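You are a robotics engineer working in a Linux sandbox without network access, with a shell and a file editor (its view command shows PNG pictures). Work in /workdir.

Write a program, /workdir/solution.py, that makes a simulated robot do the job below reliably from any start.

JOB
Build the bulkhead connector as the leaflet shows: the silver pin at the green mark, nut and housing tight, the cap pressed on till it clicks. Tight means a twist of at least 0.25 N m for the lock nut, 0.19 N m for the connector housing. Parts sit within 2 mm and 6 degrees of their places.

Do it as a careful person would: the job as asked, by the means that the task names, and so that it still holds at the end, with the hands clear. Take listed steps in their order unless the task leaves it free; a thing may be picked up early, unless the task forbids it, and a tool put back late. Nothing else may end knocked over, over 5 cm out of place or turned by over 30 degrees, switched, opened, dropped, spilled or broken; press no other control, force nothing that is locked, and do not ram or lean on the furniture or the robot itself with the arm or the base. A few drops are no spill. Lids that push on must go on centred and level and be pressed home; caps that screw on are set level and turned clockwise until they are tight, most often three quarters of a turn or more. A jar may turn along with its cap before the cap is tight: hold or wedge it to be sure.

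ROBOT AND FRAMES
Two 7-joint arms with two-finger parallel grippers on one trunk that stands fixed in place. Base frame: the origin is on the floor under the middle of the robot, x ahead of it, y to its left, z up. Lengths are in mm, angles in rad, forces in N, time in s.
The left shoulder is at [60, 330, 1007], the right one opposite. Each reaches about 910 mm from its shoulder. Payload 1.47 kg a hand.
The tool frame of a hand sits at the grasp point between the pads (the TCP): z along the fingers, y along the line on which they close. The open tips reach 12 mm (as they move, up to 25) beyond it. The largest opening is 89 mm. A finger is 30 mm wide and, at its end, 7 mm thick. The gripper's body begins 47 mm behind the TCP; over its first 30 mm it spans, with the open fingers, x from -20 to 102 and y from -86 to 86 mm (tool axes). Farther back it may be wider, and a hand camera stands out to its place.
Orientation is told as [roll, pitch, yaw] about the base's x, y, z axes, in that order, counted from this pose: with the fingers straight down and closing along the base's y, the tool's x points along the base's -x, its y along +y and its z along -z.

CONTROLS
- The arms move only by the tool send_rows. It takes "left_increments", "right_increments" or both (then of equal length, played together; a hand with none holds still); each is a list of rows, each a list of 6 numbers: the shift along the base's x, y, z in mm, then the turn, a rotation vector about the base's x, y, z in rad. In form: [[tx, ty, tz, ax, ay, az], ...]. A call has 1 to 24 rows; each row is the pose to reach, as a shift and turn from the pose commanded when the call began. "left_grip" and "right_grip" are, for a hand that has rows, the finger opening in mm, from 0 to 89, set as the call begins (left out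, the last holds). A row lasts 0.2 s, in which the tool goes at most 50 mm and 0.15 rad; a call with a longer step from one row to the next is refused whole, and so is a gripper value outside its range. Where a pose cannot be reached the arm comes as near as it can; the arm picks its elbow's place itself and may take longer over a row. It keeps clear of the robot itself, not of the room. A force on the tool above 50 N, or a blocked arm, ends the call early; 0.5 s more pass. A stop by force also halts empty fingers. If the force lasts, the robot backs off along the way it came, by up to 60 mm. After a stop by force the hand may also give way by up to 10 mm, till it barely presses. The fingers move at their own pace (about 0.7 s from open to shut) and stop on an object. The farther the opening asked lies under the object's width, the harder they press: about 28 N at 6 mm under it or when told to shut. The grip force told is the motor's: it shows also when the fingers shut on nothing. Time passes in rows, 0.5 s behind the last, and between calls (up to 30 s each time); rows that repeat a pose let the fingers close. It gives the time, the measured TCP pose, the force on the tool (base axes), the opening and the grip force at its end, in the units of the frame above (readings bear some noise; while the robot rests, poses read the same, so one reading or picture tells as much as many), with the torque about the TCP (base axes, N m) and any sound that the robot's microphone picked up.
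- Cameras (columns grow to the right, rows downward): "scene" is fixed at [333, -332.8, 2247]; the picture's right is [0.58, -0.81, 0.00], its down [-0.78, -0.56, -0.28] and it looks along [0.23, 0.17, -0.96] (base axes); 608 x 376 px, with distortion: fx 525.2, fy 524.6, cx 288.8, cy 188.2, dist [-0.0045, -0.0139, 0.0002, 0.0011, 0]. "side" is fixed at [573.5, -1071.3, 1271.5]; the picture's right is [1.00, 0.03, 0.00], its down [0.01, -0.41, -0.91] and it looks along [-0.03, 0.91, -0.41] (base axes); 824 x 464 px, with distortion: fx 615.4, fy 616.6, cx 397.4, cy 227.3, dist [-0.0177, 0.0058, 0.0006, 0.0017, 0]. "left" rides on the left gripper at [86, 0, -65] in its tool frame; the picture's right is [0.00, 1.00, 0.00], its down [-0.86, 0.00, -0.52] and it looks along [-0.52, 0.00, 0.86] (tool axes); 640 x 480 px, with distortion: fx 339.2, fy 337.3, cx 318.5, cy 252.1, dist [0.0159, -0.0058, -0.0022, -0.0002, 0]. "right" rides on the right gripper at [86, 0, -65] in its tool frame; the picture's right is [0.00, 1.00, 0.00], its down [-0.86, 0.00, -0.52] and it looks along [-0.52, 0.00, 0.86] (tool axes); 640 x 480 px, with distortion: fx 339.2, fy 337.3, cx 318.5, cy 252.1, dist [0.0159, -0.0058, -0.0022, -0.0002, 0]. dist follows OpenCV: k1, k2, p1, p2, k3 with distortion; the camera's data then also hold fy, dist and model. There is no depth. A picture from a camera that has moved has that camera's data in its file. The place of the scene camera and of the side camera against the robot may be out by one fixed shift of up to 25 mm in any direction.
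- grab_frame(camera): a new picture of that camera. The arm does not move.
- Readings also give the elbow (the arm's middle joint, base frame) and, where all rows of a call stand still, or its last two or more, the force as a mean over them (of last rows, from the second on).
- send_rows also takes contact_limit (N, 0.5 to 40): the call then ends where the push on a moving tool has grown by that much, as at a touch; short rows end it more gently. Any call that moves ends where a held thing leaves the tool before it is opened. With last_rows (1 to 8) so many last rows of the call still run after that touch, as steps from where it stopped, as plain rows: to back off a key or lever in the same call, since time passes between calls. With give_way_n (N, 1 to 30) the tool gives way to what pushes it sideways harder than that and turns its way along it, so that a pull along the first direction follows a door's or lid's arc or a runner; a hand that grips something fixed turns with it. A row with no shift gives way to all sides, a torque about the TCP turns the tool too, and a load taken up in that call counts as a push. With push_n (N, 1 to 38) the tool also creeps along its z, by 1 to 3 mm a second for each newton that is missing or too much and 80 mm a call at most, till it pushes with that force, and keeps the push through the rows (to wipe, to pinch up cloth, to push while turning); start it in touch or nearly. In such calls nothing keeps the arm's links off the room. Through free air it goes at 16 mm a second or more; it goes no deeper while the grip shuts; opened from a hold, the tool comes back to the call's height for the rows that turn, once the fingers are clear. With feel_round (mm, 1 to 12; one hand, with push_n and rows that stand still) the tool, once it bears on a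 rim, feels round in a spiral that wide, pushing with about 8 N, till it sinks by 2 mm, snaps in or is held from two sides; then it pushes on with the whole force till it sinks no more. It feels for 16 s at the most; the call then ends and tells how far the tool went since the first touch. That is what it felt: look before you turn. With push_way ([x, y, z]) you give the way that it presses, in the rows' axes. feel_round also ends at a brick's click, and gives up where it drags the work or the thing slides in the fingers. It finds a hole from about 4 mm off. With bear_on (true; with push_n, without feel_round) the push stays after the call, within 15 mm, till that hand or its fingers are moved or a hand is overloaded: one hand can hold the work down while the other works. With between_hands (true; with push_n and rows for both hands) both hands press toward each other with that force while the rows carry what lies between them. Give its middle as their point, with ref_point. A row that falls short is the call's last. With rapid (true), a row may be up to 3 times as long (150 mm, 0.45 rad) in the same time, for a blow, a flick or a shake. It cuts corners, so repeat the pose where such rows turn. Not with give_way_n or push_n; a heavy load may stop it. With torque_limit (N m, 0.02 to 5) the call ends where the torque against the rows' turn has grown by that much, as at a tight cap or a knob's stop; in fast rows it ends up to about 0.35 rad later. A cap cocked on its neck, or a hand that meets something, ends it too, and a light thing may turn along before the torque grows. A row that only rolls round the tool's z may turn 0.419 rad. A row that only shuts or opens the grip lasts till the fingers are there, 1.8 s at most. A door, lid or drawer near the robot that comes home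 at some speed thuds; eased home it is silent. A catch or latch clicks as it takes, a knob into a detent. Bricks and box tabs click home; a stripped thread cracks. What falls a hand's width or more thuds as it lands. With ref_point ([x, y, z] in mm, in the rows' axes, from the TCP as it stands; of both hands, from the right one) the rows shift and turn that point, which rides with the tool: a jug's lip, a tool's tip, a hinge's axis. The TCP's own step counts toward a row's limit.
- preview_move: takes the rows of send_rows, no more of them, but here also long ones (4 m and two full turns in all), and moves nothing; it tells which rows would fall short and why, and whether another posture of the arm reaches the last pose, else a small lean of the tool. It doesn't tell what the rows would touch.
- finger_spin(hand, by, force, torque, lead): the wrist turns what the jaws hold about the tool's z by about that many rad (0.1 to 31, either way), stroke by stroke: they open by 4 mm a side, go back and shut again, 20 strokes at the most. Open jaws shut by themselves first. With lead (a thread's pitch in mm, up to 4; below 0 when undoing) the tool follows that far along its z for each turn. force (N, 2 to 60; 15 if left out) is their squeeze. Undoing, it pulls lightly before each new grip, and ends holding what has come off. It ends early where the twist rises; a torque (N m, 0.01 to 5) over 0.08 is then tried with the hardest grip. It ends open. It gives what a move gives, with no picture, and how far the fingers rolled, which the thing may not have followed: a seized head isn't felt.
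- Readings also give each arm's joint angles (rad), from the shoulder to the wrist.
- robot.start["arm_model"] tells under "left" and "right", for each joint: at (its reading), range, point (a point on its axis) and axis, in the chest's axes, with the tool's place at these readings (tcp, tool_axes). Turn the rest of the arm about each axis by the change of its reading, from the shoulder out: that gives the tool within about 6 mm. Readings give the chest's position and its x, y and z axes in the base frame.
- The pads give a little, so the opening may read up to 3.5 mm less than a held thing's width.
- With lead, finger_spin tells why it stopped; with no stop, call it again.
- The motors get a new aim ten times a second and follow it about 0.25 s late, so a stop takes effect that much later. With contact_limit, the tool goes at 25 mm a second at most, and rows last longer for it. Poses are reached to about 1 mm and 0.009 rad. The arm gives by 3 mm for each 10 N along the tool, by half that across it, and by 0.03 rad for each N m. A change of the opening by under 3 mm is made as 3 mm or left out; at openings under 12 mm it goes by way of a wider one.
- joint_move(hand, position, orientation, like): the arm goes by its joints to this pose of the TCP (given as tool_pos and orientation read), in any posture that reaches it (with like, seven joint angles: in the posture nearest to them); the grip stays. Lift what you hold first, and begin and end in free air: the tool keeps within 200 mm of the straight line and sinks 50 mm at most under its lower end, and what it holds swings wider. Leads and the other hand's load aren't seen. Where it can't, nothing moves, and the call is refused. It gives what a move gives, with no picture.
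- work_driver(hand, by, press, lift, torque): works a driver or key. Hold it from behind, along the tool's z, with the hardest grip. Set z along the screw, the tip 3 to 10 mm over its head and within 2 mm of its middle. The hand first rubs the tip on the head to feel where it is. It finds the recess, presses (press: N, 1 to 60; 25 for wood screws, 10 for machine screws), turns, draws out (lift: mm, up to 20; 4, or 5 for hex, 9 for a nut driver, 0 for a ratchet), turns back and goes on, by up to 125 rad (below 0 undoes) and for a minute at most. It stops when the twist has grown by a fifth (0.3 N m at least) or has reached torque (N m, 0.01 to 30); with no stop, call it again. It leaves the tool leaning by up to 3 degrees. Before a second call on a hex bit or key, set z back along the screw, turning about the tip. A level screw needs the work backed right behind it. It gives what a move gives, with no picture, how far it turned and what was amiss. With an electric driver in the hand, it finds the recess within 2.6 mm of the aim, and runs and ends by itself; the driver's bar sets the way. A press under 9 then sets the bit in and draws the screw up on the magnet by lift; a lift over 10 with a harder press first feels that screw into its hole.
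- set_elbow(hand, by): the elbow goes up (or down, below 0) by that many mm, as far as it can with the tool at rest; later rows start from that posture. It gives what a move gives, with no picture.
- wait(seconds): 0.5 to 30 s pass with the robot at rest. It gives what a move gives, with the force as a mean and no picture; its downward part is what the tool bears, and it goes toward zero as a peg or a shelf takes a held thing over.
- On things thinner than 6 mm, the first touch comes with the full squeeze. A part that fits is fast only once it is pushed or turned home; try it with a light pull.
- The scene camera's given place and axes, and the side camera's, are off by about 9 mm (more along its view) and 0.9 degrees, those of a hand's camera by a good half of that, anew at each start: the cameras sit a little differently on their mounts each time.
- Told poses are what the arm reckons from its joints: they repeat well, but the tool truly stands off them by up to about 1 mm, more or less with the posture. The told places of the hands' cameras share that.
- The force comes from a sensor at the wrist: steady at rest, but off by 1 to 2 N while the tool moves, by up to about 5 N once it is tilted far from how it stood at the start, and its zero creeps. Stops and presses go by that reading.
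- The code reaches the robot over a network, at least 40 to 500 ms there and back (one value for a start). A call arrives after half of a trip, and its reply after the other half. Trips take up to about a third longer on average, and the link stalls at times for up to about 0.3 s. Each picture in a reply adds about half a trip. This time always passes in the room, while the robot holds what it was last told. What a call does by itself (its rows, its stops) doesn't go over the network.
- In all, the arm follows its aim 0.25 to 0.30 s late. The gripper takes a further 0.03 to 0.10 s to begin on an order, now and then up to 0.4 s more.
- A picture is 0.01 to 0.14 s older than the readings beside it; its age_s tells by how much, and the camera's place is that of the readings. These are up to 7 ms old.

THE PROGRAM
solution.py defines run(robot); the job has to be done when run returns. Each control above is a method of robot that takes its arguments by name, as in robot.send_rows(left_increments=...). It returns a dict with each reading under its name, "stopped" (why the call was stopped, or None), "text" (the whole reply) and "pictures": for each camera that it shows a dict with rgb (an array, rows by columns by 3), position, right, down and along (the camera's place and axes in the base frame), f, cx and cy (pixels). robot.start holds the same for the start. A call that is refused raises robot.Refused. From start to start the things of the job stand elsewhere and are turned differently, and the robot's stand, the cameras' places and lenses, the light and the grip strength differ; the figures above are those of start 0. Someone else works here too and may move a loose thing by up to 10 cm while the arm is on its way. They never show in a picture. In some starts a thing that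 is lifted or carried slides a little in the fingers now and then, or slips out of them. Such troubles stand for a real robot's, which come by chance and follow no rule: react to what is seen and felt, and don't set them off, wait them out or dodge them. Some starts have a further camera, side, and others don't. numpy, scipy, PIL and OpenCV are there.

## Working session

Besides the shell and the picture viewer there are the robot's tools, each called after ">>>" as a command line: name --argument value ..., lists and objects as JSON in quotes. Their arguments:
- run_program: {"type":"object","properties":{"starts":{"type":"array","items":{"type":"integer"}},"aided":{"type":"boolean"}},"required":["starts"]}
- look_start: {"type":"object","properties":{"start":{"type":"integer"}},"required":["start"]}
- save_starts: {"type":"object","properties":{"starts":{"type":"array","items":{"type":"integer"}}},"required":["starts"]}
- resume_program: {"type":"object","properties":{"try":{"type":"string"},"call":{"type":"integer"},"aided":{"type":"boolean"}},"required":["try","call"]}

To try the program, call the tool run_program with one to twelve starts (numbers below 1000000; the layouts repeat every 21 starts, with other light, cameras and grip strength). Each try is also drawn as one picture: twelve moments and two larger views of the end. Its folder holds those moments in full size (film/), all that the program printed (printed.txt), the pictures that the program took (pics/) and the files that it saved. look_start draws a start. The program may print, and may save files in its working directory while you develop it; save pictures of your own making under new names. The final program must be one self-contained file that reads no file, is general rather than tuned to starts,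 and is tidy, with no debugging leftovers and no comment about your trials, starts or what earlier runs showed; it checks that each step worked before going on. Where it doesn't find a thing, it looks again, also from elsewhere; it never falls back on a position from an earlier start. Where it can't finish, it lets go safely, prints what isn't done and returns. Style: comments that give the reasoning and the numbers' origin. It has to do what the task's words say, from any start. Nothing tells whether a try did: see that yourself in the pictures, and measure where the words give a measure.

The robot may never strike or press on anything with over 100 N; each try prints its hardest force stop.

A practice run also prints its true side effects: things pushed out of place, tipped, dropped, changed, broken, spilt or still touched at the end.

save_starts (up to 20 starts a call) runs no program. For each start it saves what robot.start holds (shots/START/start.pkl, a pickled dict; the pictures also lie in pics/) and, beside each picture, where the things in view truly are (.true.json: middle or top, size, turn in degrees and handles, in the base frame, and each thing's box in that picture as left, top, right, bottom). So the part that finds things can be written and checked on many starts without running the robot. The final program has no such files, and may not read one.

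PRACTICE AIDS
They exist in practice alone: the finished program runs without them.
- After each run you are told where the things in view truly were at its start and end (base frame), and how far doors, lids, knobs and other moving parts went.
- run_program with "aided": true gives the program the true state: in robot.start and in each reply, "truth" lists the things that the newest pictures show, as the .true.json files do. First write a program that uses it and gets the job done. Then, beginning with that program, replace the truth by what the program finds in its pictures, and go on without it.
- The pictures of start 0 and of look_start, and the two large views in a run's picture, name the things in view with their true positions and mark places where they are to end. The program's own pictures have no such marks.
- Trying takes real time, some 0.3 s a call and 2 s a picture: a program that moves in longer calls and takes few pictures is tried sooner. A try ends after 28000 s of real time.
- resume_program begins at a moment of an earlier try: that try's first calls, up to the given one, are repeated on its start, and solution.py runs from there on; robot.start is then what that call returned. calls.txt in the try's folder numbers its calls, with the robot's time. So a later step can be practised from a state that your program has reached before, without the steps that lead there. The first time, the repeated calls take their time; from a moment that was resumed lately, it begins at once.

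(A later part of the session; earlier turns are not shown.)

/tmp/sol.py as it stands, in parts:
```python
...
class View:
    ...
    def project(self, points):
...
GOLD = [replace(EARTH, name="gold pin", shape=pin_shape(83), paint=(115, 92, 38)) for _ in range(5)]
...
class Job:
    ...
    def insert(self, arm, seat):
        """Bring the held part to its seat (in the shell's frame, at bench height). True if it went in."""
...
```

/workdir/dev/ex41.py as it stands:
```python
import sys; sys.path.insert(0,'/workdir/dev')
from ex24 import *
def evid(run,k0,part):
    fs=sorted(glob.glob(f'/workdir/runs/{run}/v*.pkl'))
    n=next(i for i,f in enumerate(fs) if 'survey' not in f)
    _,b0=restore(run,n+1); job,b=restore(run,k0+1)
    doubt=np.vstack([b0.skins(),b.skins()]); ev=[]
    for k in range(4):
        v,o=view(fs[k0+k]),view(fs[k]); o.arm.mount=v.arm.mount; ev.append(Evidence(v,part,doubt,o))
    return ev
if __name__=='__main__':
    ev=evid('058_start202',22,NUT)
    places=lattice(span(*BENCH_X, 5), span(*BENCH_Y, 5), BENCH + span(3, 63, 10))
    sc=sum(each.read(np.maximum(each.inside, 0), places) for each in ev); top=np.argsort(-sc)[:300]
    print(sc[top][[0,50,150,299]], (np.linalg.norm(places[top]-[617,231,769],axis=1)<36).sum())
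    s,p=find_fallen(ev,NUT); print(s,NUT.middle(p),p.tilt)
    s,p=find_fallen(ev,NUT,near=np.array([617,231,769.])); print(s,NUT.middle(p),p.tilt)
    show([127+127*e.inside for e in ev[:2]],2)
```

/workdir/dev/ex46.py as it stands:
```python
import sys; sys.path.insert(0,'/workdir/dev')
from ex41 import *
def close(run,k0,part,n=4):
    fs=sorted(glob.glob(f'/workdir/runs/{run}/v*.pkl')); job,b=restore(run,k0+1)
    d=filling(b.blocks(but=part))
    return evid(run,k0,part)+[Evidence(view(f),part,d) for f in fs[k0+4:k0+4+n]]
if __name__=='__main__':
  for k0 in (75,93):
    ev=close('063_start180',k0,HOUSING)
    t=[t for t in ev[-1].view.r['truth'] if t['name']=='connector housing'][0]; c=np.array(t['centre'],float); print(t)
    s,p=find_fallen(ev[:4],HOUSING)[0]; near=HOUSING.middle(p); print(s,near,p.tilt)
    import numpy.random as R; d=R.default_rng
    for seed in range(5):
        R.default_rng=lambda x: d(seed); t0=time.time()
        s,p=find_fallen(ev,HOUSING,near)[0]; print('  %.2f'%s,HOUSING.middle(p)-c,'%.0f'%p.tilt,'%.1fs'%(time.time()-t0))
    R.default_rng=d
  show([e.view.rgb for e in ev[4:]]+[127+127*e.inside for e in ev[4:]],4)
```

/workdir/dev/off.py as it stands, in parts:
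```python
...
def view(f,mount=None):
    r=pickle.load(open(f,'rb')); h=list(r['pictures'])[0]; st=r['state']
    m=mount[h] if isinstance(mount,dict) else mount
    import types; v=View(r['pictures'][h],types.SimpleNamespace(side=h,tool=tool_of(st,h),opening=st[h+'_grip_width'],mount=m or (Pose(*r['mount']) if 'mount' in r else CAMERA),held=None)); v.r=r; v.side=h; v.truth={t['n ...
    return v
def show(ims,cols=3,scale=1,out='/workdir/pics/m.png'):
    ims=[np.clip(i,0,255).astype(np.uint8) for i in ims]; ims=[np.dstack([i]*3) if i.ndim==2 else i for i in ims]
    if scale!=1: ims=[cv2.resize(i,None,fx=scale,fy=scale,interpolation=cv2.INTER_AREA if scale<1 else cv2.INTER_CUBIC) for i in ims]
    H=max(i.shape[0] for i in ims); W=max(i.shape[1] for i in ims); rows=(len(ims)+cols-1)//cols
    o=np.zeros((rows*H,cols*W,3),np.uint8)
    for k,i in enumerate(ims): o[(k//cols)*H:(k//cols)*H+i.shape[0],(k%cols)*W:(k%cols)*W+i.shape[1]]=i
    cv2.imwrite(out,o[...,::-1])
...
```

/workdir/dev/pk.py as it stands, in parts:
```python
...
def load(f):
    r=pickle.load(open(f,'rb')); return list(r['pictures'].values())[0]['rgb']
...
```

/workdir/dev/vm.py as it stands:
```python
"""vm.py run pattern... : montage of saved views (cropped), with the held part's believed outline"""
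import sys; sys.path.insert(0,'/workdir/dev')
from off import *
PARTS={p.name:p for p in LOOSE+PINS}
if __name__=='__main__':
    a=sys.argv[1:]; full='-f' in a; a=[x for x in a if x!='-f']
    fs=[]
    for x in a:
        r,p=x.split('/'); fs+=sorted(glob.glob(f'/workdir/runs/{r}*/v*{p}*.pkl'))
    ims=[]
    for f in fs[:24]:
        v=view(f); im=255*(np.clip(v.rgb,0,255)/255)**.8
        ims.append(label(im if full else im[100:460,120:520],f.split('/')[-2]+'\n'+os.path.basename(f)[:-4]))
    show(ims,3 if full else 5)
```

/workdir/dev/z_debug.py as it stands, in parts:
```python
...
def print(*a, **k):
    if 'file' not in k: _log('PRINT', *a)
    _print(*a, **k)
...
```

>>> run_program --starts '[182,183,184,185,186,187,188,189,190,191]' --aided true

```text
start 182: the program ran to its end; ended at 2628 s after 1073 calls; force stops 0; side effects: none; picture: runs/066_start182/film.png
truly, at the start (base frame, mm): flange gasket middle [665.0, 170.0, 756.0], turned -90.0 degrees; lower insert middle [561.0, 18.0, 755.0], turned -9.0 degrees; earth pin middle [685.0, -185.0, 787.0], turned -90.0 degrees; contact pin middle [685.0, -221.0, 785.0], turned -90.0 degrees; contact pin middle [645.0, -149.0, 785.0], turned -90.0 degrees; contact pin middle [645.0, -185.0, 785.0], turned -90.0 degrees; contact pin middle [645.0, -221.0, 785.0], turned -90.0 degrees; contact pin middle [685.0, -149.0, 785.0], turned -90.0 degrees; seal disc middle [779.0, 66.0, 744.0], turned 53.0 degrees; upper insert middle [742.0, 237.0, 747.0], turned -90.0 degrees; coding ring middle [885.0, -168.0, 745.0], turned -41.0 degrees; lock nut middle [596.0, 339.0, 745.0], turned -39.0 degrees; connector housing middle [763.0, -92.0, 770.0], turned -43.0 degrees; dust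 cap middle [678.0, -309.0, 747.0], turned 106.0 degrees; connector shell middle [665.0, 0.0, 763.0], turned -90.0 degrees
truly, at the end (base frame, mm): flange gasket middle [665.0, 0.0, 766.0], turned -122.0 degrees; lower insert middle [666.0, 0.0, 779.0], turned -90.0 degrees; earth pin middle [665.0, -12.0, 790.0], turned -90.0 degrees; contact pin middle [676.0, 7.0, 788.0], turned -60.0 degrees; contact pin middle [654.0, -6.0, 788.0], turned 120.0 degrees; contact pin middle [665.0, 13.0, 788.0], turned 0.0 degrees; contact pin middle [676.0, -6.0, 788.0], turned -60.0 degrees; contact pin middle [654.0, 7.0, 788.0], turned -57.0 degrees; seal disc middle [665.0, 0.0, 800.0], turned 30.0 degrees; upper insert middle [665.0, 1.0, 811.0], turned 90.0 degrees; coding ring middle [665.0, 0.0, 819.0], turned 3.0 degrees; lock nut middle [665.0, 0.0, 772.0], turned -124.0 degrees; connector housing middle [665.0, 0.0, 808.0], turned -55.0 degrees; dust cap middle [665.0, 1.0, 836.0], turned 160.0 degrees
FORCED gasket 0.7; looking again
FORCED lower insert 1.0; looking again
FORCED gold pin 0.2; looking again
the fingers did not close on the gold pin; looking again
the gold pin slipped out of the fingers; looking again
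the gold pin slipped out of the fingers; looking again
the gold pin slipped out of the fingers; looking again
the gold pin slipped out of the fingers; looking again
the gold pin slipped out of the fingers; looking again
the gold pin slipped out of the fingers; looking again
the gold pin slipped out of the fingers; looking again
the gold pin slipped out of the fingers; looking again
FORCED gold pin 0.5; looking again
FORCED upper insert 0.2; looking again
FORCED housing 0.0; looking again
the housing slipped out of the fingers; looking again

start 183: the program ran to its end; ended at 1603 s after 603 calls; force stops 0; side effects: none; picture: runs/066_start183/film.png
truly, at the start (base frame, mm): flange gasket middle [667.0, 221.0, 756.0], turned -96.0 degrees; lower insert middle [547.0, 290.0, 755.0], turned -18.0 degrees; earth pin middle [685.0, -135.0, 787.0], turned -90.0 degrees; contact pin middle [685.0, -171.0, 785.0], turned -90.0 degrees; contact pin middle [645.0, -99.0, 785.0], turned -90.0 degrees; contact pin middle [645.0, -135.0, 785.0], turned -90.0 degrees; contact pin middle [645.0, -171.0, 785.0], turned -90.0 degrees; contact pin middle [685.0, -99.0, 785.0], turned -90.0 degrees; seal disc middle [763.0, 41.0, 744.0], turned -123.0 degrees; upper insert middle [554.0, 79.0, 747.0], turned -143.0 degrees; coding ring middle [790.0, -223.0, 745.0], turned -21.0 degrees; lock nut middle [630.0, 419.0, 745.0], turned 115.0 degrees; connector housing middle [760.0, -51.0, 770.0], turned -64.0 degrees; dust cap middle [616.0, -282.0, 747.0], turned -117.0 degrees; connector shell middle [665.0, 50.0, 763.0], turned -90.0 degrees
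truly, at the end (base frame, mm): flange gasket middle [665.0, 50.0, 766.0], turned -148.0 degrees; lower insert middle [666.0, 50.0, 779.0], turned -90.0 degrees; earth pin middle [665.0, 38.0, 790.0], turned 127.0 degrees; contact pin middle [676.0, 56.0, 788.0], turned -1.0 degrees; contact pin middle [654.0, 44.0, 788.0], turned -61.0 degrees; contact pin middle [665.0, 63.0, 788.0], turned -45.0 degrees; contact pin middle [676.0, 44.0, 788.0], turned -50.0 degrees; contact pin middle [654.0, 57.0, 788.0], turned -91.0 degrees; seal disc middle [665.0, 50.0, 800.0], turned -91.0 degrees; upper insert middle [665.0, 50.0, 811.0], turned -151.0 degrees; coding ring middle [665.0, 51.0, 819.0], turned 6.0 degrees; lock nut middle [665.0, 50.0, 772.0], turned 38.0 degrees; connector housing middle [665.0, 50.0, 808.0], turned -21.0 degrees; dust cap middle [665.0, 50.0, 835.0], turned -50.0 degrees; harness clip middle [1029.0, -495.0, 752.0], turned -20.0 degrees
FORCED gasket 0.0; looking again
FORCED lower insert 1.0; looking again
FORCED silver pin 0.9; looking again
FORCED gold pin 0.0; looking again
FORCED upper insert 0.2; looking again
FORCED housing 0.2; looking again

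start 184: the program ran to its end; ended at 1718 s after 711 calls; force stops 0; side effects: none; picture: runs/066_start184/film.png
truly, at the start (base frame, mm): flange gasket middle [665.0, 170.0, 756.0], turned -90.0 degrees; lower insert middle [562.0, 339.0, 755.0], turned 175.0 degrees; earth pin middle [685.0, -185.0, 787.0], turned -90.0 degrees; contact pin middle [685.0, -221.0, 785.0], turned -90.0 degrees; contact pin middle [645.0, -149.0, 785.0], turned -90.0 degrees; contact pin middle [645.0, -185.0, 785.0], turned -90.0 degrees; contact pin middle [645.0, -221.0, 785.0], turned -90.0 degrees; contact pin middle [685.0, -149.0, 785.0], turned -90.0 degrees; seal disc middle [759.0, 208.0, 744.0], turned -157.0 degrees; upper insert middle [737.0, 80.0, 747.0], turned 156.0 degrees; coding ring middle [566.0, -228.0, 745.0], turned -157.0 degrees; lock nut middle [681.0, 298.0, 745.0], turned 82.0 degrees; connector housing middle [746.0, -89.0, 770.0], turned -174.0 degrees; dust cap middle [782.0, -271.0, 747.0], turned 61.0 degrees; connector shell middle [665.0, 0.0, 763.0], turned -90.0 degrees
truly, at the end (base frame, mm): flange gasket middle [665.0, 0.0, 766.0], turned -48.0 degrees; lower insert middle [666.0, 1.0, 779.0], turned -91.0 degrees; earth pin middle [665.0, -12.0, 790.0], turned -90.0 degrees; contact pin middle [676.0, 6.0, 788.0], turned -62.0 degrees; contact pin middle [654.0, -6.0, 788.0], turned -57.0 degrees; contact pin middle [665.0, 13.0, 788.0], turned 146.0 degrees; contact pin middle [675.0, -6.0, 788.0], turned -60.0 degrees; contact pin middle [654.0, 7.0, 788.0], turned 59.0 degrees; seal disc middle [665.0, 0.0, 800.0], turned -151.0 degrees; upper insert middle [665.0, 0.0, 811.0], turned 149.0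 degrees; coding ring middle [665.0, 0.0, 819.0], turned -80.0 degrees; lock nut middle [665.0, 0.0, 772.0], turned 21.0 degrees; connector housing middle [665.0, 0.0, 808.0], turned -111.0 degrees; dust cap middle [665.0, 0.0, 835.0], turned 85.0 degrees
FORCED gasket 0.2; looking again
the lower insert is not where it was; looking again
FORCED lower insert 0.3; looking again
FORCED gold pin 0.7; looking again
FORCED gold pin 0.2; looking again
FORCED upper insert 0.0; looking again
FORCED housing 0.0; looking again
the coding ring is not where it was; looking again

start 185: the program ran to its end; ended at 1088 s after 479 calls; force stops 0; side effects: none; picture: runs/066_start185/film.png
truly, at the start (base frame, mm): flange gasket middle [665.0, 170.0, 756.0], turned -90.0 degrees; lower insert middle [558.0, 227.0, 755.0], turned 96.0 degrees; earth pin middle [685.0, -185.0, 787.0], turned -90.0 degrees; contact pin middle [685.0, -221.0, 785.0], turned -90.0 degrees; contact pin middle [645.0, -149.0, 785.0], turned -90.0 degrees; contact pin middle [645.0, -185.0, 785.0], turned -90.0 degrees; contact pin middle [645.0, -221.0, 785.0], turned -90.0 degrees; contact pin middle [685.0, -149.0, 785.0], turned -90.0 degrees; seal disc middle [572.0, -60.0, 744.0], turned -118.0 degrees; upper insert middle [753.0, 183.0, 747.0], turned 18.0 degrees; coding ring middle [871.0, -284.0, 745.0], turned 154.0 degrees; lock nut middle [577.0, 135.0, 745.0], turned -153.0 degrees; connector housing middle [784.0, -29.0, 770.0], turned -103.0 degrees; dust cap middle [731.0, -416.0, 747.0], turned -109.0 degrees; connector shell middle [665.0, 0.0, 763.0], turned -90.0 degrees
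truly, at the end (base frame, mm): flange gasket middle [665.0, 0.0, 766.0], turned -145.0 degrees; lower insert middle [666.0, 0.0, 779.0], turned -90.0 degrees; earth pin middle [665.0, -12.0, 788.0], turned -90.0 degrees; contact pin middle [676.0, 7.0, 788.0], turned -61.0 degrees; contact pin middle [654.0, -6.0, 788.0], turned -59.0 degrees; contact pin middle [665.0, 13.0, 788.0], turned -90.0 degrees; contact pin middle [676.0, -6.0, 788.0], turned -30.0 degrees; contact pin middle [654.0, 7.0, 788.0], turned -47.0 degrees; seal disc middle [665.0, 0.0, 800.0], turned -150.0 degrees; upper insert middle [665.0, 0.0, 811.0], turned 30.0 degrees; coding ring middle [665.0, 0.0, 819.0], turned -143.0 degrees; lock nut middle [665.0, 0.0, 772.0], turned -177.0 degrees; connector housing middle [665.0, 0.0, 808.0], turned -74.0 degrees; dust cap middle [665.0, 0.0, 835.0], turned -76.0 degrees
FORCED gasket 0.0; looking again
FORCED lower insert 0.0; looking again
FORCED silver pin 1.0; looking again
FORCED gold pin 0.0; looking again
FORCED upper insert 0.5; looking again
FORCED housing 0.2; looking again

start 186: the program ran to its end; ended at 1834 s after 650 calls; force stops 0; side effects: none; picture: runs/066_start186/film.png
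truly, at the start (base frame, mm): flange gasket middle [665.0, 170.0, 756.0], turned -90.0 degrees; lower insert middle [553.0, -73.0, 755.0], turned 76.0 degrees; earth pin middle [685.0, -185.0, 787.0], turned -90.0 degrees; contact pin middle [685.0, -221.0, 785.0], turned -90.0 degrees; contact pin middle [645.0, -149.0, 785.0], turned -90.0 degrees; contact pin middle [645.0, -185.0, 785.0], turned -90.0 degrees; contact pin middle [645.0, -221.0, 785.0], turned -90.0 degrees; contact pin middle [685.0, -149.0, 785.0], turned -90.0 degrees; seal disc middle [595.0, 286.0, 744.0], turned 72.0 degrees; upper insert middle [753.0, 155.0, 747.0], turned -1.0 degrees; coding ring middle [836.0, -324.0, 745.0], turned 28.0 degrees; lock nut middle [675.0, 279.0, 745.0], turned -119.0 degrees; connector housing middle [828.0, 84.0, 770.0], turned 34.0 degrees; dust cap middle [767.0, -219.0, 747.0], turned -120.0 degrees; connector shell middle [665.0, 0.0, 763.0], turned -90.0 degrees
truly, at the end (base frame, mm): flange gasket middle [666.0, 0.0, 766.0], turned -147.0 degrees; lower insert middle [666.0, 0.0, 779.0], turned -91.0 degrees; earth pin middle [665.0, -13.0, 790.0], turned 148.0 degrees; contact pin middle [676.0, 6.0, 788.0], turned -61.0 degrees; contact pin middle [654.0, -6.0, 788.0], turned -60.0 degrees; contact pin middle [665.0, 12.0, 788.0], turned -61.0 degrees; contact pin middle [676.0, -6.0, 788.0], turned -62.0 degrees; contact pin middle [654.0, 6.0, 788.0], turned -44.0 degrees; seal disc middle [665.0, 0.0, 800.0], turned 29.0 degrees; upper insert middle [665.0, 1.0, 811.0], turned 30.0 degrees; coding ring middle [665.0, 0.0, 819.0], turned 51.0 degrees; lock nut middle [665.0, 0.0, 772.0], turned -180.0 degrees; connector housing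 middle [665.0, 0.0, 808.0], turned 126.0 degrees; dust cap middle [665.0, 1.0, 836.0], turned -96.0 degrees
FORCED gasket 0.0; looking again
FORCED lower insert 0.0; looking again
FORCED silver pin 0.4; looking again
FORCED gold pin 0.0; looking again
FORCED upper insert 0.9; looking again
FORCED housing 1.0; looking again

start 187: the program ran to its end; ended at 1067 s after 421 calls; force stops 0; side effects: none; picture: runs/066_start187/film.png
truly, at the start (base frame, mm): flange gasket middle [665.0, 270.0, 756.0], turned -90.0 degrees; lower insert middle [802.0, 274.0, 755.0], turned -130.0 degrees; earth pin middle [685.0, -85.0, 787.0], turned -90.0 degrees; contact pin middle [685.0, -121.0, 785.0], turned -90.0 degrees; contact pin middle [645.0, -49.0, 785.0], turned -90.0 degrees; contact pin middle [645.0, -85.0, 785.0], turned -90.0 degrees; contact pin middle [645.0, -121.0, 785.0], turned -90.0 degrees; contact pin middle [685.0, -49.0, 785.0], turned -90.0 degrees; seal disc middle [723.0, 396.0, 744.0], turned 143.0 degrees; upper insert middle [566.0, 265.0, 747.0], turned -149.0 degrees; coding ring middle [577.0, 36.0, 745.0], turned -8.0 degrees; lock nut middle [611.0, 399.0, 745.0], turned 77.0 degrees; connector housing middle [804.0, 20.0, 770.0], turned -73.0 degrees; dust cap middle [830.0, -136.0, 747.0], turned 7.0 degrees; connector shell middle [665.0, 100.0, 763.0], turned -90.0 degrees
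truly, at the end (base frame, mm): flange gasket middle [665.0, 100.0, 766.0], turned 162.0 degrees; lower insert middle [666.0, 101.0, 779.0], turned -92.0 degrees; earth pin middle [664.0, 88.0, 790.0], turned -91.0 degrees; contact pin middle [685.0, -121.0, 785.0], turned -90.0 degrees; contact pin middle [654.0, 95.0, 788.0], turned -59.0 degrees; contact pin middle [645.0, -85.0, 785.0], turned -90.0 degrees; contact pin middle [645.0, -121.0, 785.0], turned -90.0 degrees; contact pin middle [668.0, 37.0, 801.0], turned -94.0 degrees; seal disc middle [723.0, 396.0, 744.0], turned 143.0 degrees; upper insert middle [566.0, 265.0, 747.0], turned -149.0 degrees; coding ring middle [577.0, 36.0, 745.0], turned -8.0 degrees; lock nut middle [665.0, 101.0, 772.0], turned 4.0 degrees; connector housing middle [804.0, 20.0, 770.0], turned -73.0 degrees; dust cap middle [830.0, -136.0, 747.0], turned 7.0 degrees; connector shell middle [665.0, 101.0, 763.0], turned -90.0 degrees
FORCED gasket 0.5; looking again
the lower insert is not where it was; looking again
FORCED lower insert 0.6; looking again
the lower insert slipped out of the fingers; looking again
FORCED gold pin 0.7; looking again
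Stopped: a gold pin is not in its hole. Not done: pins, seal disc, upper insert, housing, coding ring, cap.

start 188: the program ran to its end; ended at 965 s after 410 calls; force stops 0; side effects: none; picture: runs/066_start188/film.png
truly, at the start (base frame, mm): flange gasket middle [665.0, 70.0, 756.0], turned -90.0 degrees; lower insert middle [894.0, 84.0, 755.0], turned -4.0 degrees; earth pin middle [685.0, -285.0, 787.0], turned -90.0 degrees; contact pin middle [685.0, -321.0, 785.0], turned -90.0 degrees; contact pin middle [645.0, -249.0, 785.0], turned -90.0 degrees; contact pin middle [645.0, -285.0, 785.0], turned -90.0 degrees; contact pin middle [645.0, -321.0, 785.0], turned -90.0 degrees; contact pin middle [685.0, -249.0, 785.0], turned -90.0 degrees; seal disc middle [790.0, -43.0, 744.0], turned 123.0 degrees; upper insert middle [748.0, 260.0, 747.0], turned -128.0 degrees; coding ring middle [567.0, -203.0, 745.0], turned 12.0 degrees; lock nut middle [590.0, 171.0, 745.0], turned 28.0 degrees; connector housing middle [783.0, -229.0, 770.0], turned -66.0 degrees; dust cap middle [729.0, -392.0, 747.0], turned -49.0 degrees
truly, at the end (base frame, mm): flange gasket middle [664.0, -100.0, 766.0], turned -100.0 degrees; lower insert middle [665.0, -99.0, 779.0], turned -90.0 degrees; earth pin middle [664.0, -112.0, 790.0], turned -88.0 degrees; contact pin middle [685.0, -321.0, 785.0], turned -90.0 degrees; contact pin middle [653.0, -106.0, 788.0], turned -60.0 degrees; contact pin middle [664.0, -87.0, 788.0], turned -64.0 degrees; contact pin middle [660.0, -213.0, 781.0], turned -68.0 degrees; contact pin middle [653.0, -93.0, 788.0], turned -30.0 degrees; seal disc middle [790.0, -43.0, 744.0], turned 123.0 degrees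; upper insert middle [748.0, 260.0, 747.0], turned -128.0 degrees; coding ring middle [567.0, -203.0, 745.0], turned 12.0 degrees; lock nut middle [665.0, -100.0, 772.0], turned -3.0 degrees; connector housing middle [783.0, -229.0, 770.0], turned -66.0 degrees; dust cap middle [729.0, -392.0, 747.0], turned -49.0 degrees; connector leaflet middle [966.0, -218.0, 873.0], turned -90.0 degrees; connector shell middle [665.0, -100.0, 763.0], turned -90.0 degrees
FORCED gasket 0.0; looking again
FORCED lower insert 0.5; looking again
FORCED gold pin 0.4; looking again
FORCED gold pin 0.5; looking again
Stopped: the gold pin is lost. Not done: pins, seal disc, upper insert, housing, coding ring, cap.

start 189: the program ran to its end; ended at 811 s after 311 calls; force stops 0; side effects: bk insert on the floor; picture: runs/066_start189/film.png
truly, at the start (base frame, mm): flange gasket middle [665.0, 170.0, 756.0], turned -90.0 degrees; lower insert middle [575.0, -86.0, 755.0], turned -26.0 degrees; earth pin middle [685.0, -185.0, 787.0], turned -90.0 degrees; contact pin middle [685.0, -221.0, 785.0], turned -90.0 degrees; contact pin middle [645.0, -149.0, 785.0], turned -90.0 degrees; contact pin middle [645.0, -185.0, 785.0], turned -90.0 degrees; contact pin middle [645.0, -221.0, 785.0], turned -90.0 degrees; contact pin middle [685.0, -149.0, 785.0], turned -90.0 degrees; seal disc middle [792.0, 49.0, 744.0], turned -162.0 degrees; upper insert middle [577.0, 45.0, 747.0], turned 46.0 degrees; coding ring middle [763.0, -415.0, 745.0], turned -46.0 degrees; lock nut middle [762.0, 369.0, 745.0], turned 20.0 degrees; connector housing middle [805.0, -127.0, 770.0], turned -54.0 degrees; dust cap middle [731.0, -304.0, 747.0], turned 42.0 degrees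; connector shell middle [665.0, 0.0, 763.0], turned -90.0 degrees
truly, at the end (base frame, mm): flange gasket middle [665.0, 1.0, 766.0], turned -152.0 degrees; lower insert middle [447.0, -145.0, 20.0], turned 73.0 degrees; earth pin middle [685.0, -185.0, 787.0], turned -90.0 degrees; contact pin middle [685.0, -221.0, 785.0], turned -90.0 degrees; contact pin middle [645.0, -149.0, 785.0], turned -90.0 degrees; contact pin middle [645.0, -185.0, 785.0], turned -90.0 degrees; contact pin middle [645.0, -221.0, 785.0], turned -90.0 degrees; contact pin middle [685.0, -149.0, 785.0], turned -90.0 degrees; seal disc middle [792.0, 49.0, 744.0], turned -162.0 degrees; upper insert middle [577.0, 45.0, 747.0], turned 46.0 degrees; coding ring middle [763.0, -415.0, 745.0], turned -46.0 degrees; lock nut middle [665.0, 0.0, 772.0], turned -23.0 degrees; connector housing middle [805.0, -127.0, 770.0], turned -54.0 degrees; dust cap middle [731.0, -304.0, 747.0], turned 42.0 degrees
FORCED gasket 1.0; looking again
FORCED lower insert 0.4; looking again
Stopped: the lower insert does not sit in its place. Not done: lower insert, pins, seal disc, upper insert, housing, coding ring, cap.

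start 190: the program ran to its end; ended at 2045 s after 757 calls; force stops 0; side effects: none; picture: runs/066_start190/film.png
truly, at the start (base frame, mm): flange gasket middle [665.0, 170.0, 756.0], turned -90.0 degrees; lower insert middle [779.0, -163.0, 755.0], turned -126.0 degrees; earth pin middle [685.0, -185.0, 787.0], turned -90.0 degrees; contact pin middle [685.0, -221.0, 785.0], turned -90.0 degrees; contact pin middle [645.0, -149.0, 785.0], turned -90.0 degrees; contact pin middle [645.0, -185.0, 785.0], turned -90.0 degrees; contact pin middle [645.0, -221.0, 785.0], turned -90.0 degrees; contact pin middle [685.0, -149.0, 785.0], turned -90.0 degrees; seal disc middle [760.0, 288.0, 744.0], turned 100.0 degrees; upper insert middle [550.0, 60.0, 747.0], turned -60.0 degrees; coding ring middle [548.0, -124.0, 745.0], turned -133.0 degrees; lock nut middle [633.0, 273.0, 745.0], turned -5.0 degrees; connector housing middle [844.0, -8.0, 770.0], turned -170.0 degrees; dust cap middle [676.0, -301.0, 747.0], turned -96.0 degrees; connector shell middle [665.0, 0.0, 763.0], turned -90.0 degrees
truly, at the end (base frame, mm): flange gasket middle [665.0, 0.0, 766.0], turned -75.0 degrees; lower insert middle [666.0, 1.0, 779.0], turned -91.0 degrees; earth pin middle [664.0, -12.0, 790.0], turned -91.0 degrees; contact pin middle [675.0, -6.0, 788.0], turned -91.0 degrees; contact pin middle [654.0, 7.0, 788.0], turned -61.0 degrees; contact pin middle [665.0, 13.0, 788.0], turned -92.0 degrees; contact pin middle [675.0, 7.0, 788.0], turned -61.0 degrees; contact pin middle [654.0, -5.0, 788.0], turned -61.0 degrees; seal disc middle [665.0, 1.0, 799.0], turned 89.0 degrees; upper insert middle [665.0, 1.0, 811.0], turned -31.0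 degrees; coding ring middle [666.0, 0.0, 819.0], turned -117.0 degrees; lock nut middle [665.0, 0.0, 772.0], turned 3.0 degrees; connector housing middle [665.0, 0.0, 808.0], turned -105.0 degrees; dust cap middle [665.0, 0.0, 835.0], turned -40.0 degrees
FORCED gasket 0.4; looking again
FORCED lower insert 0.8; looking again
FORCED gold pin 0.0; looking again
FORCED gold pin 0.5; looking again
the gold pin slipped out of the fingers; looking again
the gold pin slipped out of the fingers; looking again
FORCED upper insert 0.4; looking again
FORCED housing 0.0; looking again

start 191: the program ran to its end; ended at 1932 s after 771 calls; force stops 0; side effects: none; picture: runs/066_start191/film.png
truly, at the start (base frame, mm): flange gasket middle [665.0, 170.0, 756.0], turned -90.0 degrees; lower insert middle [661.0, 269.0, 755.0], turned -149.0 degrees; earth pin middle [685.0, -185.0, 787.0], turned -90.0 degrees; contact pin middle [685.0, -221.0, 785.0], turned -90.0 degrees; contact pin middle [645.0, -149.0, 785.0], turned -90.0 degrees; contact pin middle [645.0, -185.0, 785.0], turned -90.0 degrees; contact pin middle [645.0, -221.0, 785.0], turned -90.0 degrees; contact pin middle [685.0, -149.0, 785.0], turned -90.0 degrees; seal disc middle [747.0, 210.0, 744.0], turned 74.0 degrees; upper insert middle [579.0, 253.0, 747.0], turned -136.0 degrees; coding ring middle [798.0, -296.0, 745.0], turned 86.0 degrees; lock nut middle [552.0, 137.0, 745.0], turned 102.0 degrees; connector housing middle [780.0, -156.0, 770.0], turned 58.0 degrees; dust cap middle [569.0, -272.0, 747.0], turned 55.0 degrees; connector shell middle [665.0, 0.0, 763.0], turned -90.0 degrees
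truly, at the end (base frame, mm): flange gasket middle [665.0, 0.0, 766.0], turned -139.0 degrees; lower insert middle [666.0, 0.0, 779.0], turned -90.0 degrees; earth pin middle [665.0, -12.0, 790.0], turned -87.0 degrees; contact pin middle [675.0, 6.0, 788.0], turned -58.0 degrees; contact pin middle [654.0, -6.0, 788.0], turned -56.0 degrees; contact pin middle [665.0, 12.0, 788.0], turned 59.0 degrees; contact pin middle [676.0, -6.0, 788.0], turned -59.0 degrees; contact pin middle [654.0, 6.0, 788.0], turned -22.0 degrees; seal disc middle [665.0, 0.0, 800.0], turned 90.0 degrees; upper insert middle [664.0, 0.0, 811.0], turned -150.0 degrees; coding ring middle [665.0, 0.0, 819.0], turned 110.0 degrees; lock nut middle [665.0, 0.0, 772.0], turned 79.0 degrees; connector housing middle [665.0, 0.0, 808.0], turned 80.0 degrees; dust cap middle [665.0, 0.0, 835.0], turned 29.0 degrees
FORCED gasket 0.0; looking again
FORCED lower insert 0.9; looking again
FORCED gold pin 0.9; looking again
FORCED gold pin 0.4; looking again
the gold pin slipped out of the fingers; looking again
the seal disc is not where it was; looking again
FORCED upper insert 0.6; looking again
FORCED housing 0.0; looking again
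```

```bash
cd /workdir && G='SEEK|^ take|STEP|PRINT|inspect|find_fallen|set_down|drag|holes'; echo == 185; sed -n '/STEP pins/,/STEP seal/p' runs/066_start185/log.txt | grep -E "$G" | cut -c1-190 | head -12; python - <<'EOF'
import glob,pickle
last=None
for f in sorted(glob.glob('/workdir/runs/066_start185/v*.pkl')):
    for t in pickle.load(open(f,'rb'))['truth']:
        if t['name']=='earth pin' and (t['centre'],t['tilt'])!=last: print(f.split('/')[-1],t); last=(t['centre'],t['tilt'])
EOF
for r in 187 188 189; do echo == $r; grep -E "$G" runs/066_start$r/log.txt | cut -c1-190 | tail -12; ls runs/066_start$r/*.pkl | tail -1; done
```

```text
== 185
STEP pins call 176 cpu 18
 take silver pin right h5 lean 19 -> h-0 lean 19 gap 7 [ 685.4 -184.2  744.5] yaw 0.0 tilt 0.0 to [664.6 -11.5 780. ] cost 0.3 spare 164 110
PRINT FORCED silver pin 1.0; looking again
  find_fallen 0.00 4 [664.3  10.6 779.5] tilt 124
  find_fallen -0.11 4 [680.  185.3 769.6] tilt 47
  find_fallen -0.40 4 [672.7 164.6 777.8] tilt 30
  SEEK silver pin trust True False fallen False None   cpu 4
  holes ['silver pin', None, None, None, None, None]
 take gold pin right h5 lean 19 -> h30 lean 19 gap 7 [ 645.5 -148.1  744.5] yaw 0.0 tilt 0.0 to [653.1  -5.3 780. ] cost 0.1 spare 192 128
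  holes ['silver pin', None, None, None, None, 'gold pin']
 take gold pin right h15 lean 19 -> h60 lean 19 gap 7 [ 685.5 -148.2  744.5] yaw 0.0 tilt 0.0 to [653.3   6.9 780. ] cost 0.2 spare 155 109
  holes ['silver pin', None, None, None, 'gold pin', 'gold pin']
v001_survey_look_at.pkl {'name': 'earth pin', 'centre': [685.0, -185.0, 787.0], 'size': [9.0, 9.0, 86.0], 'yaw': -90.0, 'tilt': 0, 'foot_top_z': [744.0, 830.0]}
v029_pins_look_at.pkl {'name': 'earth pin', 'centre': [665.0, -13.0, 788.0], 'size': [9.0, 9.0, 86.0], 'yaw': -89.0, 'tilt': 0, 'foot_top_z': [745.0, 831.0]}
v044_pins_look_at.pkl {'name': 'earth pin', 'centre': [665.0, -12.0, 788.0], 'size': [9.0, 9.0, 86.0], 'yaw': -89.0, 'tilt': 0, 'foot_top_z': [745.0, 831.0]}
v049_pins_look_at.pkl {'name': 'earth pin', 'centre': [664.0, -12.0, 788.0], 'size': [9.0, 9.0, 86.0], 'yaw': -90.0, 'tilt': 0, 'foot_top_z': [745.0, 831.0]}
v074_ring_take.pkl {'name': 'earth pin', 'centre': [665.0, -12.0, 788.0], 'size': [9.0, 9.0, 86.0], 'yaw': -91.0, 'tilt': 0, 'foot_top_z': [745.0, 831.0]}
== 187
 take gold pin left h-35 lean 19 -> h-31 lean 19 gap 7 [685.3 -49.  745. ] yaw 0.0 tilt 0.0 to [653.5 106.6 780. ] cost 0.0 spare 76 168
PRINT FORCED gold pin 0.7; looking again
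  find_fallen 0.01 4 [1005.6  227.7  779.4] tilt 122
  find_fallen 0.00 4 [1014.4  604.5  781.1] tilt 54
  find_fallen -0.22 4 [668.6  38.6 811.5] tilt 177
  SEEK gold pin trust True False fallen False None   cpu 4
  holes ['silver pin', None, None, None, None, 'gold pin']
  find_fallen 0.00 4 [1020.1  -64.7  763.2] tilt 64
  find_fallen 0.00 4 [1044.3  576.1  804.3] tilt 61
  find_fallen -0.15 4 [668.   38.8 816.2] tilt 179
  SEEK gold pin trust True False fallen False None   cpu 4
PRINT Stopped: a gold pin is not in its hole. Not done: pins, seal disc, upper insert, housing, coding ring, cap.
runs/066_start187/v095_pins_look_at.pkl
== 188
 take gold pin right h-35 lean 19 -> h0 lean 19 gap 7 [ 645.2 -284.5  744.4] yaw 0.0 tilt 0.0 to [663.5 -86.4 780. ] cost 0.5 spare 199 146
  holes ['silver pin', None, None, 'gold pin', 'gold pin', 'gold pin']
 take gold pin right h15 lean 19 -> h60 lean 19 gap 7 [ 645.2 -320.5  744.4] yaw 0.0 tilt 0.0 to [ 673.9 -105.1  780. ] cost 0.4 spare 219 128
PRINT FORCED gold pin 0.5; looking again
  find_fallen 0.70 4 [ 660.4 -213.5  795. ] tilt 176
  find_fallen 0.65 4 [ 660.5 -213.2  795.3] tilt 177
  find_fallen 0.65 4 [ 660.5 -213.2  795.3] tilt 177
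  find_fallen 0.06 8 [ 660.6 -213.   790.8] tilt 179
  find_fallen 0.03 8 [ 660.4 -213.1  789.6] tilt 177
  find_fallen -0.28 8 [ 660.6 -214.1  796.3] tilt 2
  SEEK gold pin trust True False fallen False None   cpu 12
PRINT Stopped: the gold pin is lost. Not done: pins, seal disc, upper insert, housing, coding ring, cap.
runs/066_start188/v082_pins_look_at.pkl
== 189
  find_fallen 0.40 4 [988.9 150.6 777.8] tilt 54
  find_fallen -0.06 4 [668.7 177.2 764.9] tilt 117
  find_fallen 1.66 8 [666.5   0.9 771.1] tilt 179
  SEEK lower insert trust True False fallen False None   cpu 23
  inspect lower insert want 24 None [0.11] err [219.2 144.6 759.5] dyaw -163.7 truetilt 90
  inspect lower insert want 24 None [0.11] err [219.1 144.7 759.5] dyaw -163.7 truetilt 90
  inspect lower insert want 24 None [0.11] err [219.1 145.  759.5] dyaw -163.7 truetilt 90
  inspect lower insert want 24 None [0.11] err [219.1 144.7 759.5] dyaw -163.7 truetilt 90
  find_fallen -0.09 4 [668.6 172.7 768.6] tilt 98
  find_fallen -0.66 4 [667.7 148.1 784.6] tilt 51
  SEEK lower insert trust True False fallen False None   cpu 13
PRINT Stopped: the lower insert does not sit in its place. Not done: lower insert, pins, seal disc, upper insert, housing, coding ring, cap.
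runs/066_start189/v074_lower_insert_look_at.pkl
```

```bash
cd /workdir && python - <<'EOF'
import glob,pickle
for r,c in (('187',(668,37)),('188',(660,-213))):
    fs=sorted(glob.glob(f'/workdir/runs/066_start{r}/v*.pkl'))
    print([f.split('/')[-1][:-4] for f in fs[-26:]])
    for f in fs[-26:]:
        t=[t for t in pickle.load(open(f,'rb'))['truth'] if t['name']=='contact pin' and abs(t['centre'][0]-c[0])+abs(t['centre'][1]-c[1])<9]
        if t: print(f.split('/')[-1],t); break
EOF
python dev/vm.py '066_start187/07[0-4]' '066_start188/06[0-9]' | head
```

```text
['v070_lower_insert_look_at', 'v071_lower_insert_take', 'v072_lower_insert_insert', 'v073_lower_insert_look_at', 'v074_pins_take', 'v075_pins_insert', 'v076_pins_look_at', 'v077_pins_take', 'v078_pins_insert', 'v079_pins_look_at', 'v080_pins_take', 'v081_pins_look_at', 'v082_pins_seek_fallen', 'v083_pins_seek_fallen', 'v084_pins_seek_fallen', 'v085_pins_seek_fallen', 'v086_pins_look_at', 'v087_pins_look_at', 'v088_pins_look_at', 'v089_pins_look_at', 'v090_pins_look_at', 'v091_pins_seek_fallen', 'v092_pins_seek_fallen', 'v093_pins_seek_fallen', 'v094_pins_seek_fallen', 'v095_pins_look_at']
v081_pins_look_at.pkl [{'name': 'contact pin', 'centre': [668.0, 37.0, 801.0], 'size': [9.0, 9.0, 83.0], 'yaw': -94.0, 'tilt': 0, 'foot_top_z': [760.0, 843.0]}]
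['v057_pins_look_at', 'v058_pins_take', 'v059_pins_insert', 'v060_pins_look_at', 'v061_pins_take', 'v062_pins_insert', 'v063_pins_look_at', 'v064_pins_take', 'v065_pins_look_at', 'v066_pins_seek_fallen', 'v067_pins_seek_fallen', 'v068_pins_seek_fallen', 'v069_pins_seek_fallen', 'v070_pins_look_at', 'v071_pins_look_at', 'v072_pins_look_at', 'v073_pins_look_at', 'v074_pins_look_at', 'v075_pins_look_at', 'v076_pins_look_at', 'v077_pins_look_at', 'v078_pins_look_at', 'v079_pins_look_at', 'v080_pins_look_at', 'v081_pins_look_at', 'v082_pins_look_at']
v065_pins_look_at.pkl [{'name': 'contact pin', 'centre': [660.0, -213.0, 781.0], 'size': [9.0, 9.0, 83.0], 'yaw': -68.0, 'tilt': 0, 'foot_top_z': [740.0, 823.0]}]
```

View /workdir/pics/m.png

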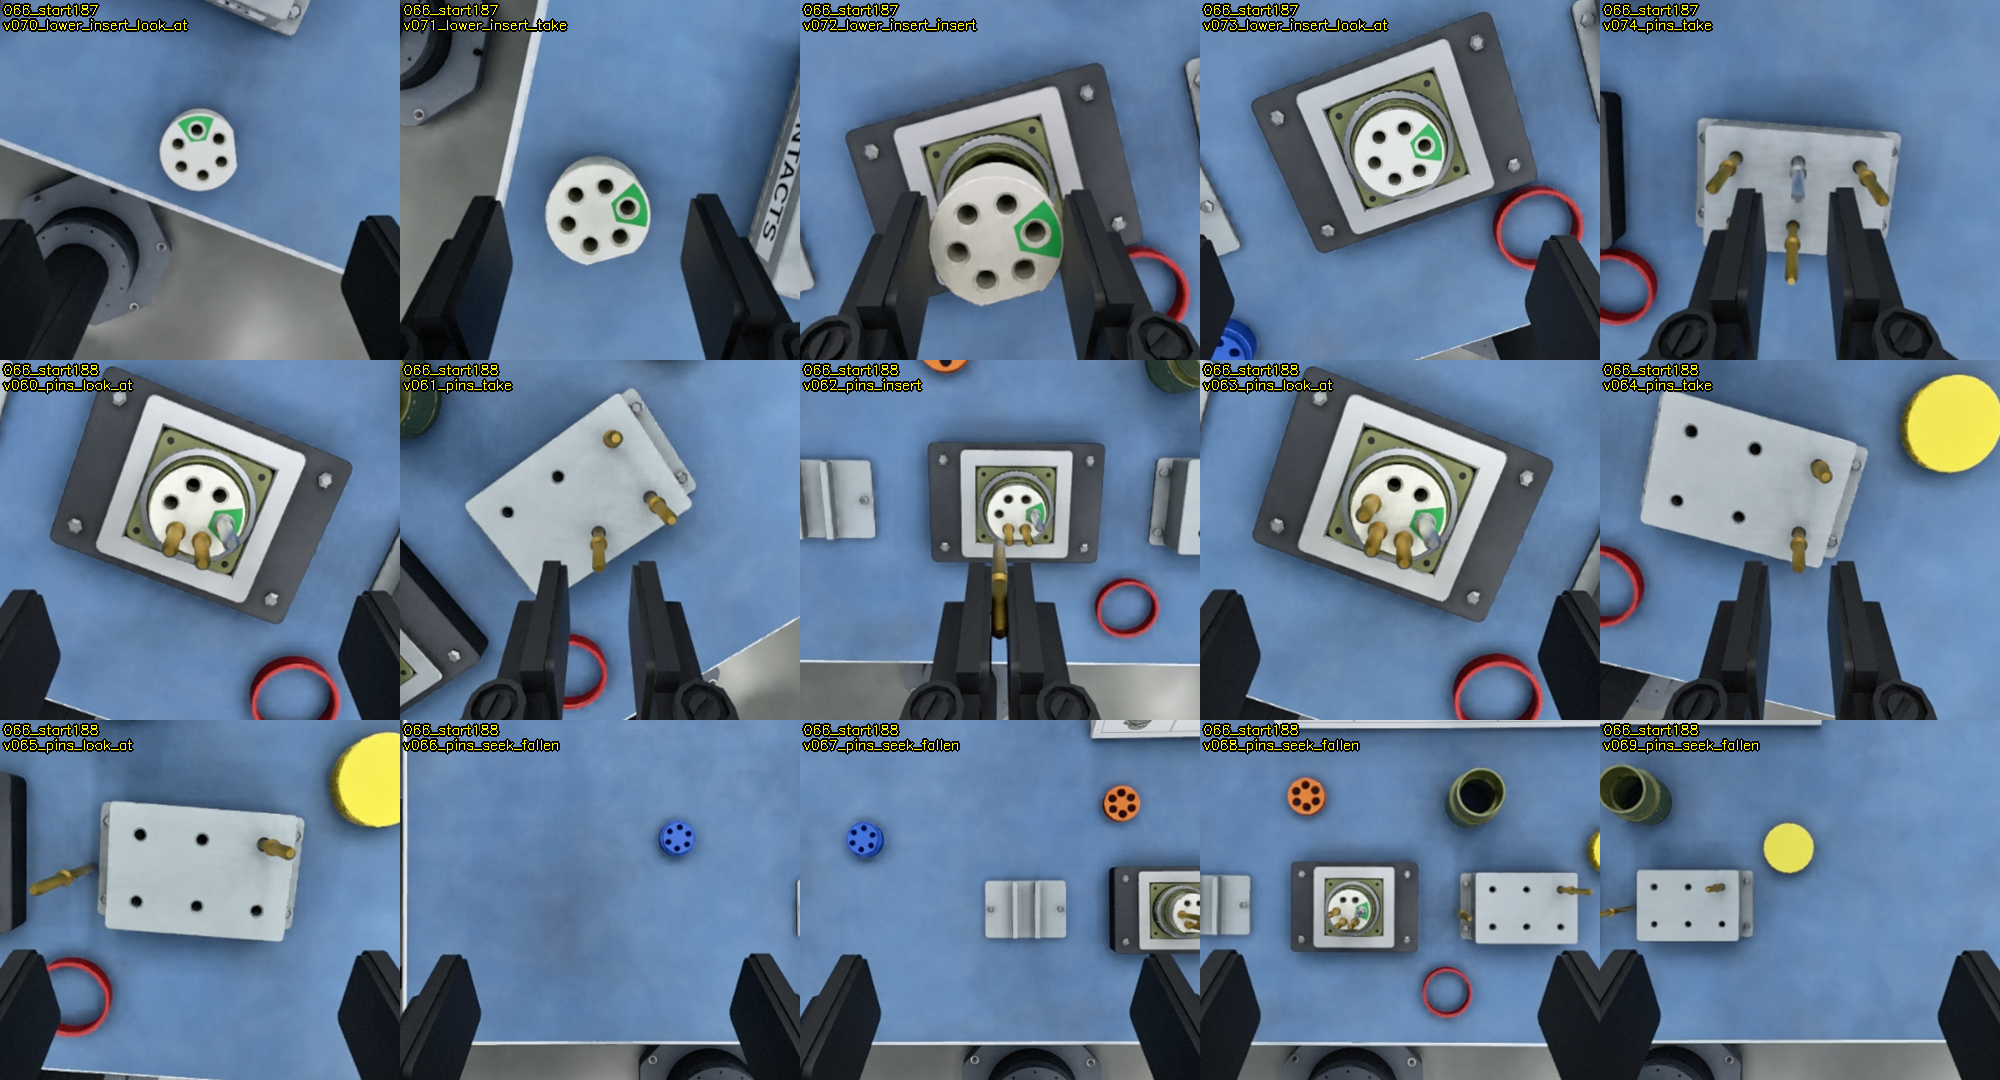

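```bash
cd /workdir && cat > dev/ex49.py <<'EOF'
import sys; sys.path.insert(0,'/workdir/dev')
from ex46 import *
def crop(v,im,c,r=60,z=3):
    x,y=v.project(np.array(c,float)).astype(int); im=np.asarray(im,np.float32)
    if im.ndim==2: im=np.dstack([im]*3)
    im=np.pad(im,((400,400),(400,400),(0,0)))[y+400-r:y+400+r,x+400-r:x+400+r]; return cv2.resize(im,None,fx=z,fy=z,interpolation=cv2.INTER_CUBIC)
if __name__=='__main__':
    P=GOLD[0]; ev=close('066_start188',65,P); c=[660,-213,781]
    e2=evid('066_start187',81,P); c2=[668,37,801]
    A=[(e,c,70,2) for e in ev[4:]]+[(e,c,35,4) for e in ev[2:4]]+[(e,c2,35,4) for e in e2[1:3]]
    show([crop(e.view,e.view.rgb,c,r,z) for e,c,r,z in A]+[crop(e.view,127+127*e.inside,c,r,z) for e,c,r,z in A],8)
EOF
python dev/ex49.py
```

```text
(no output)
```

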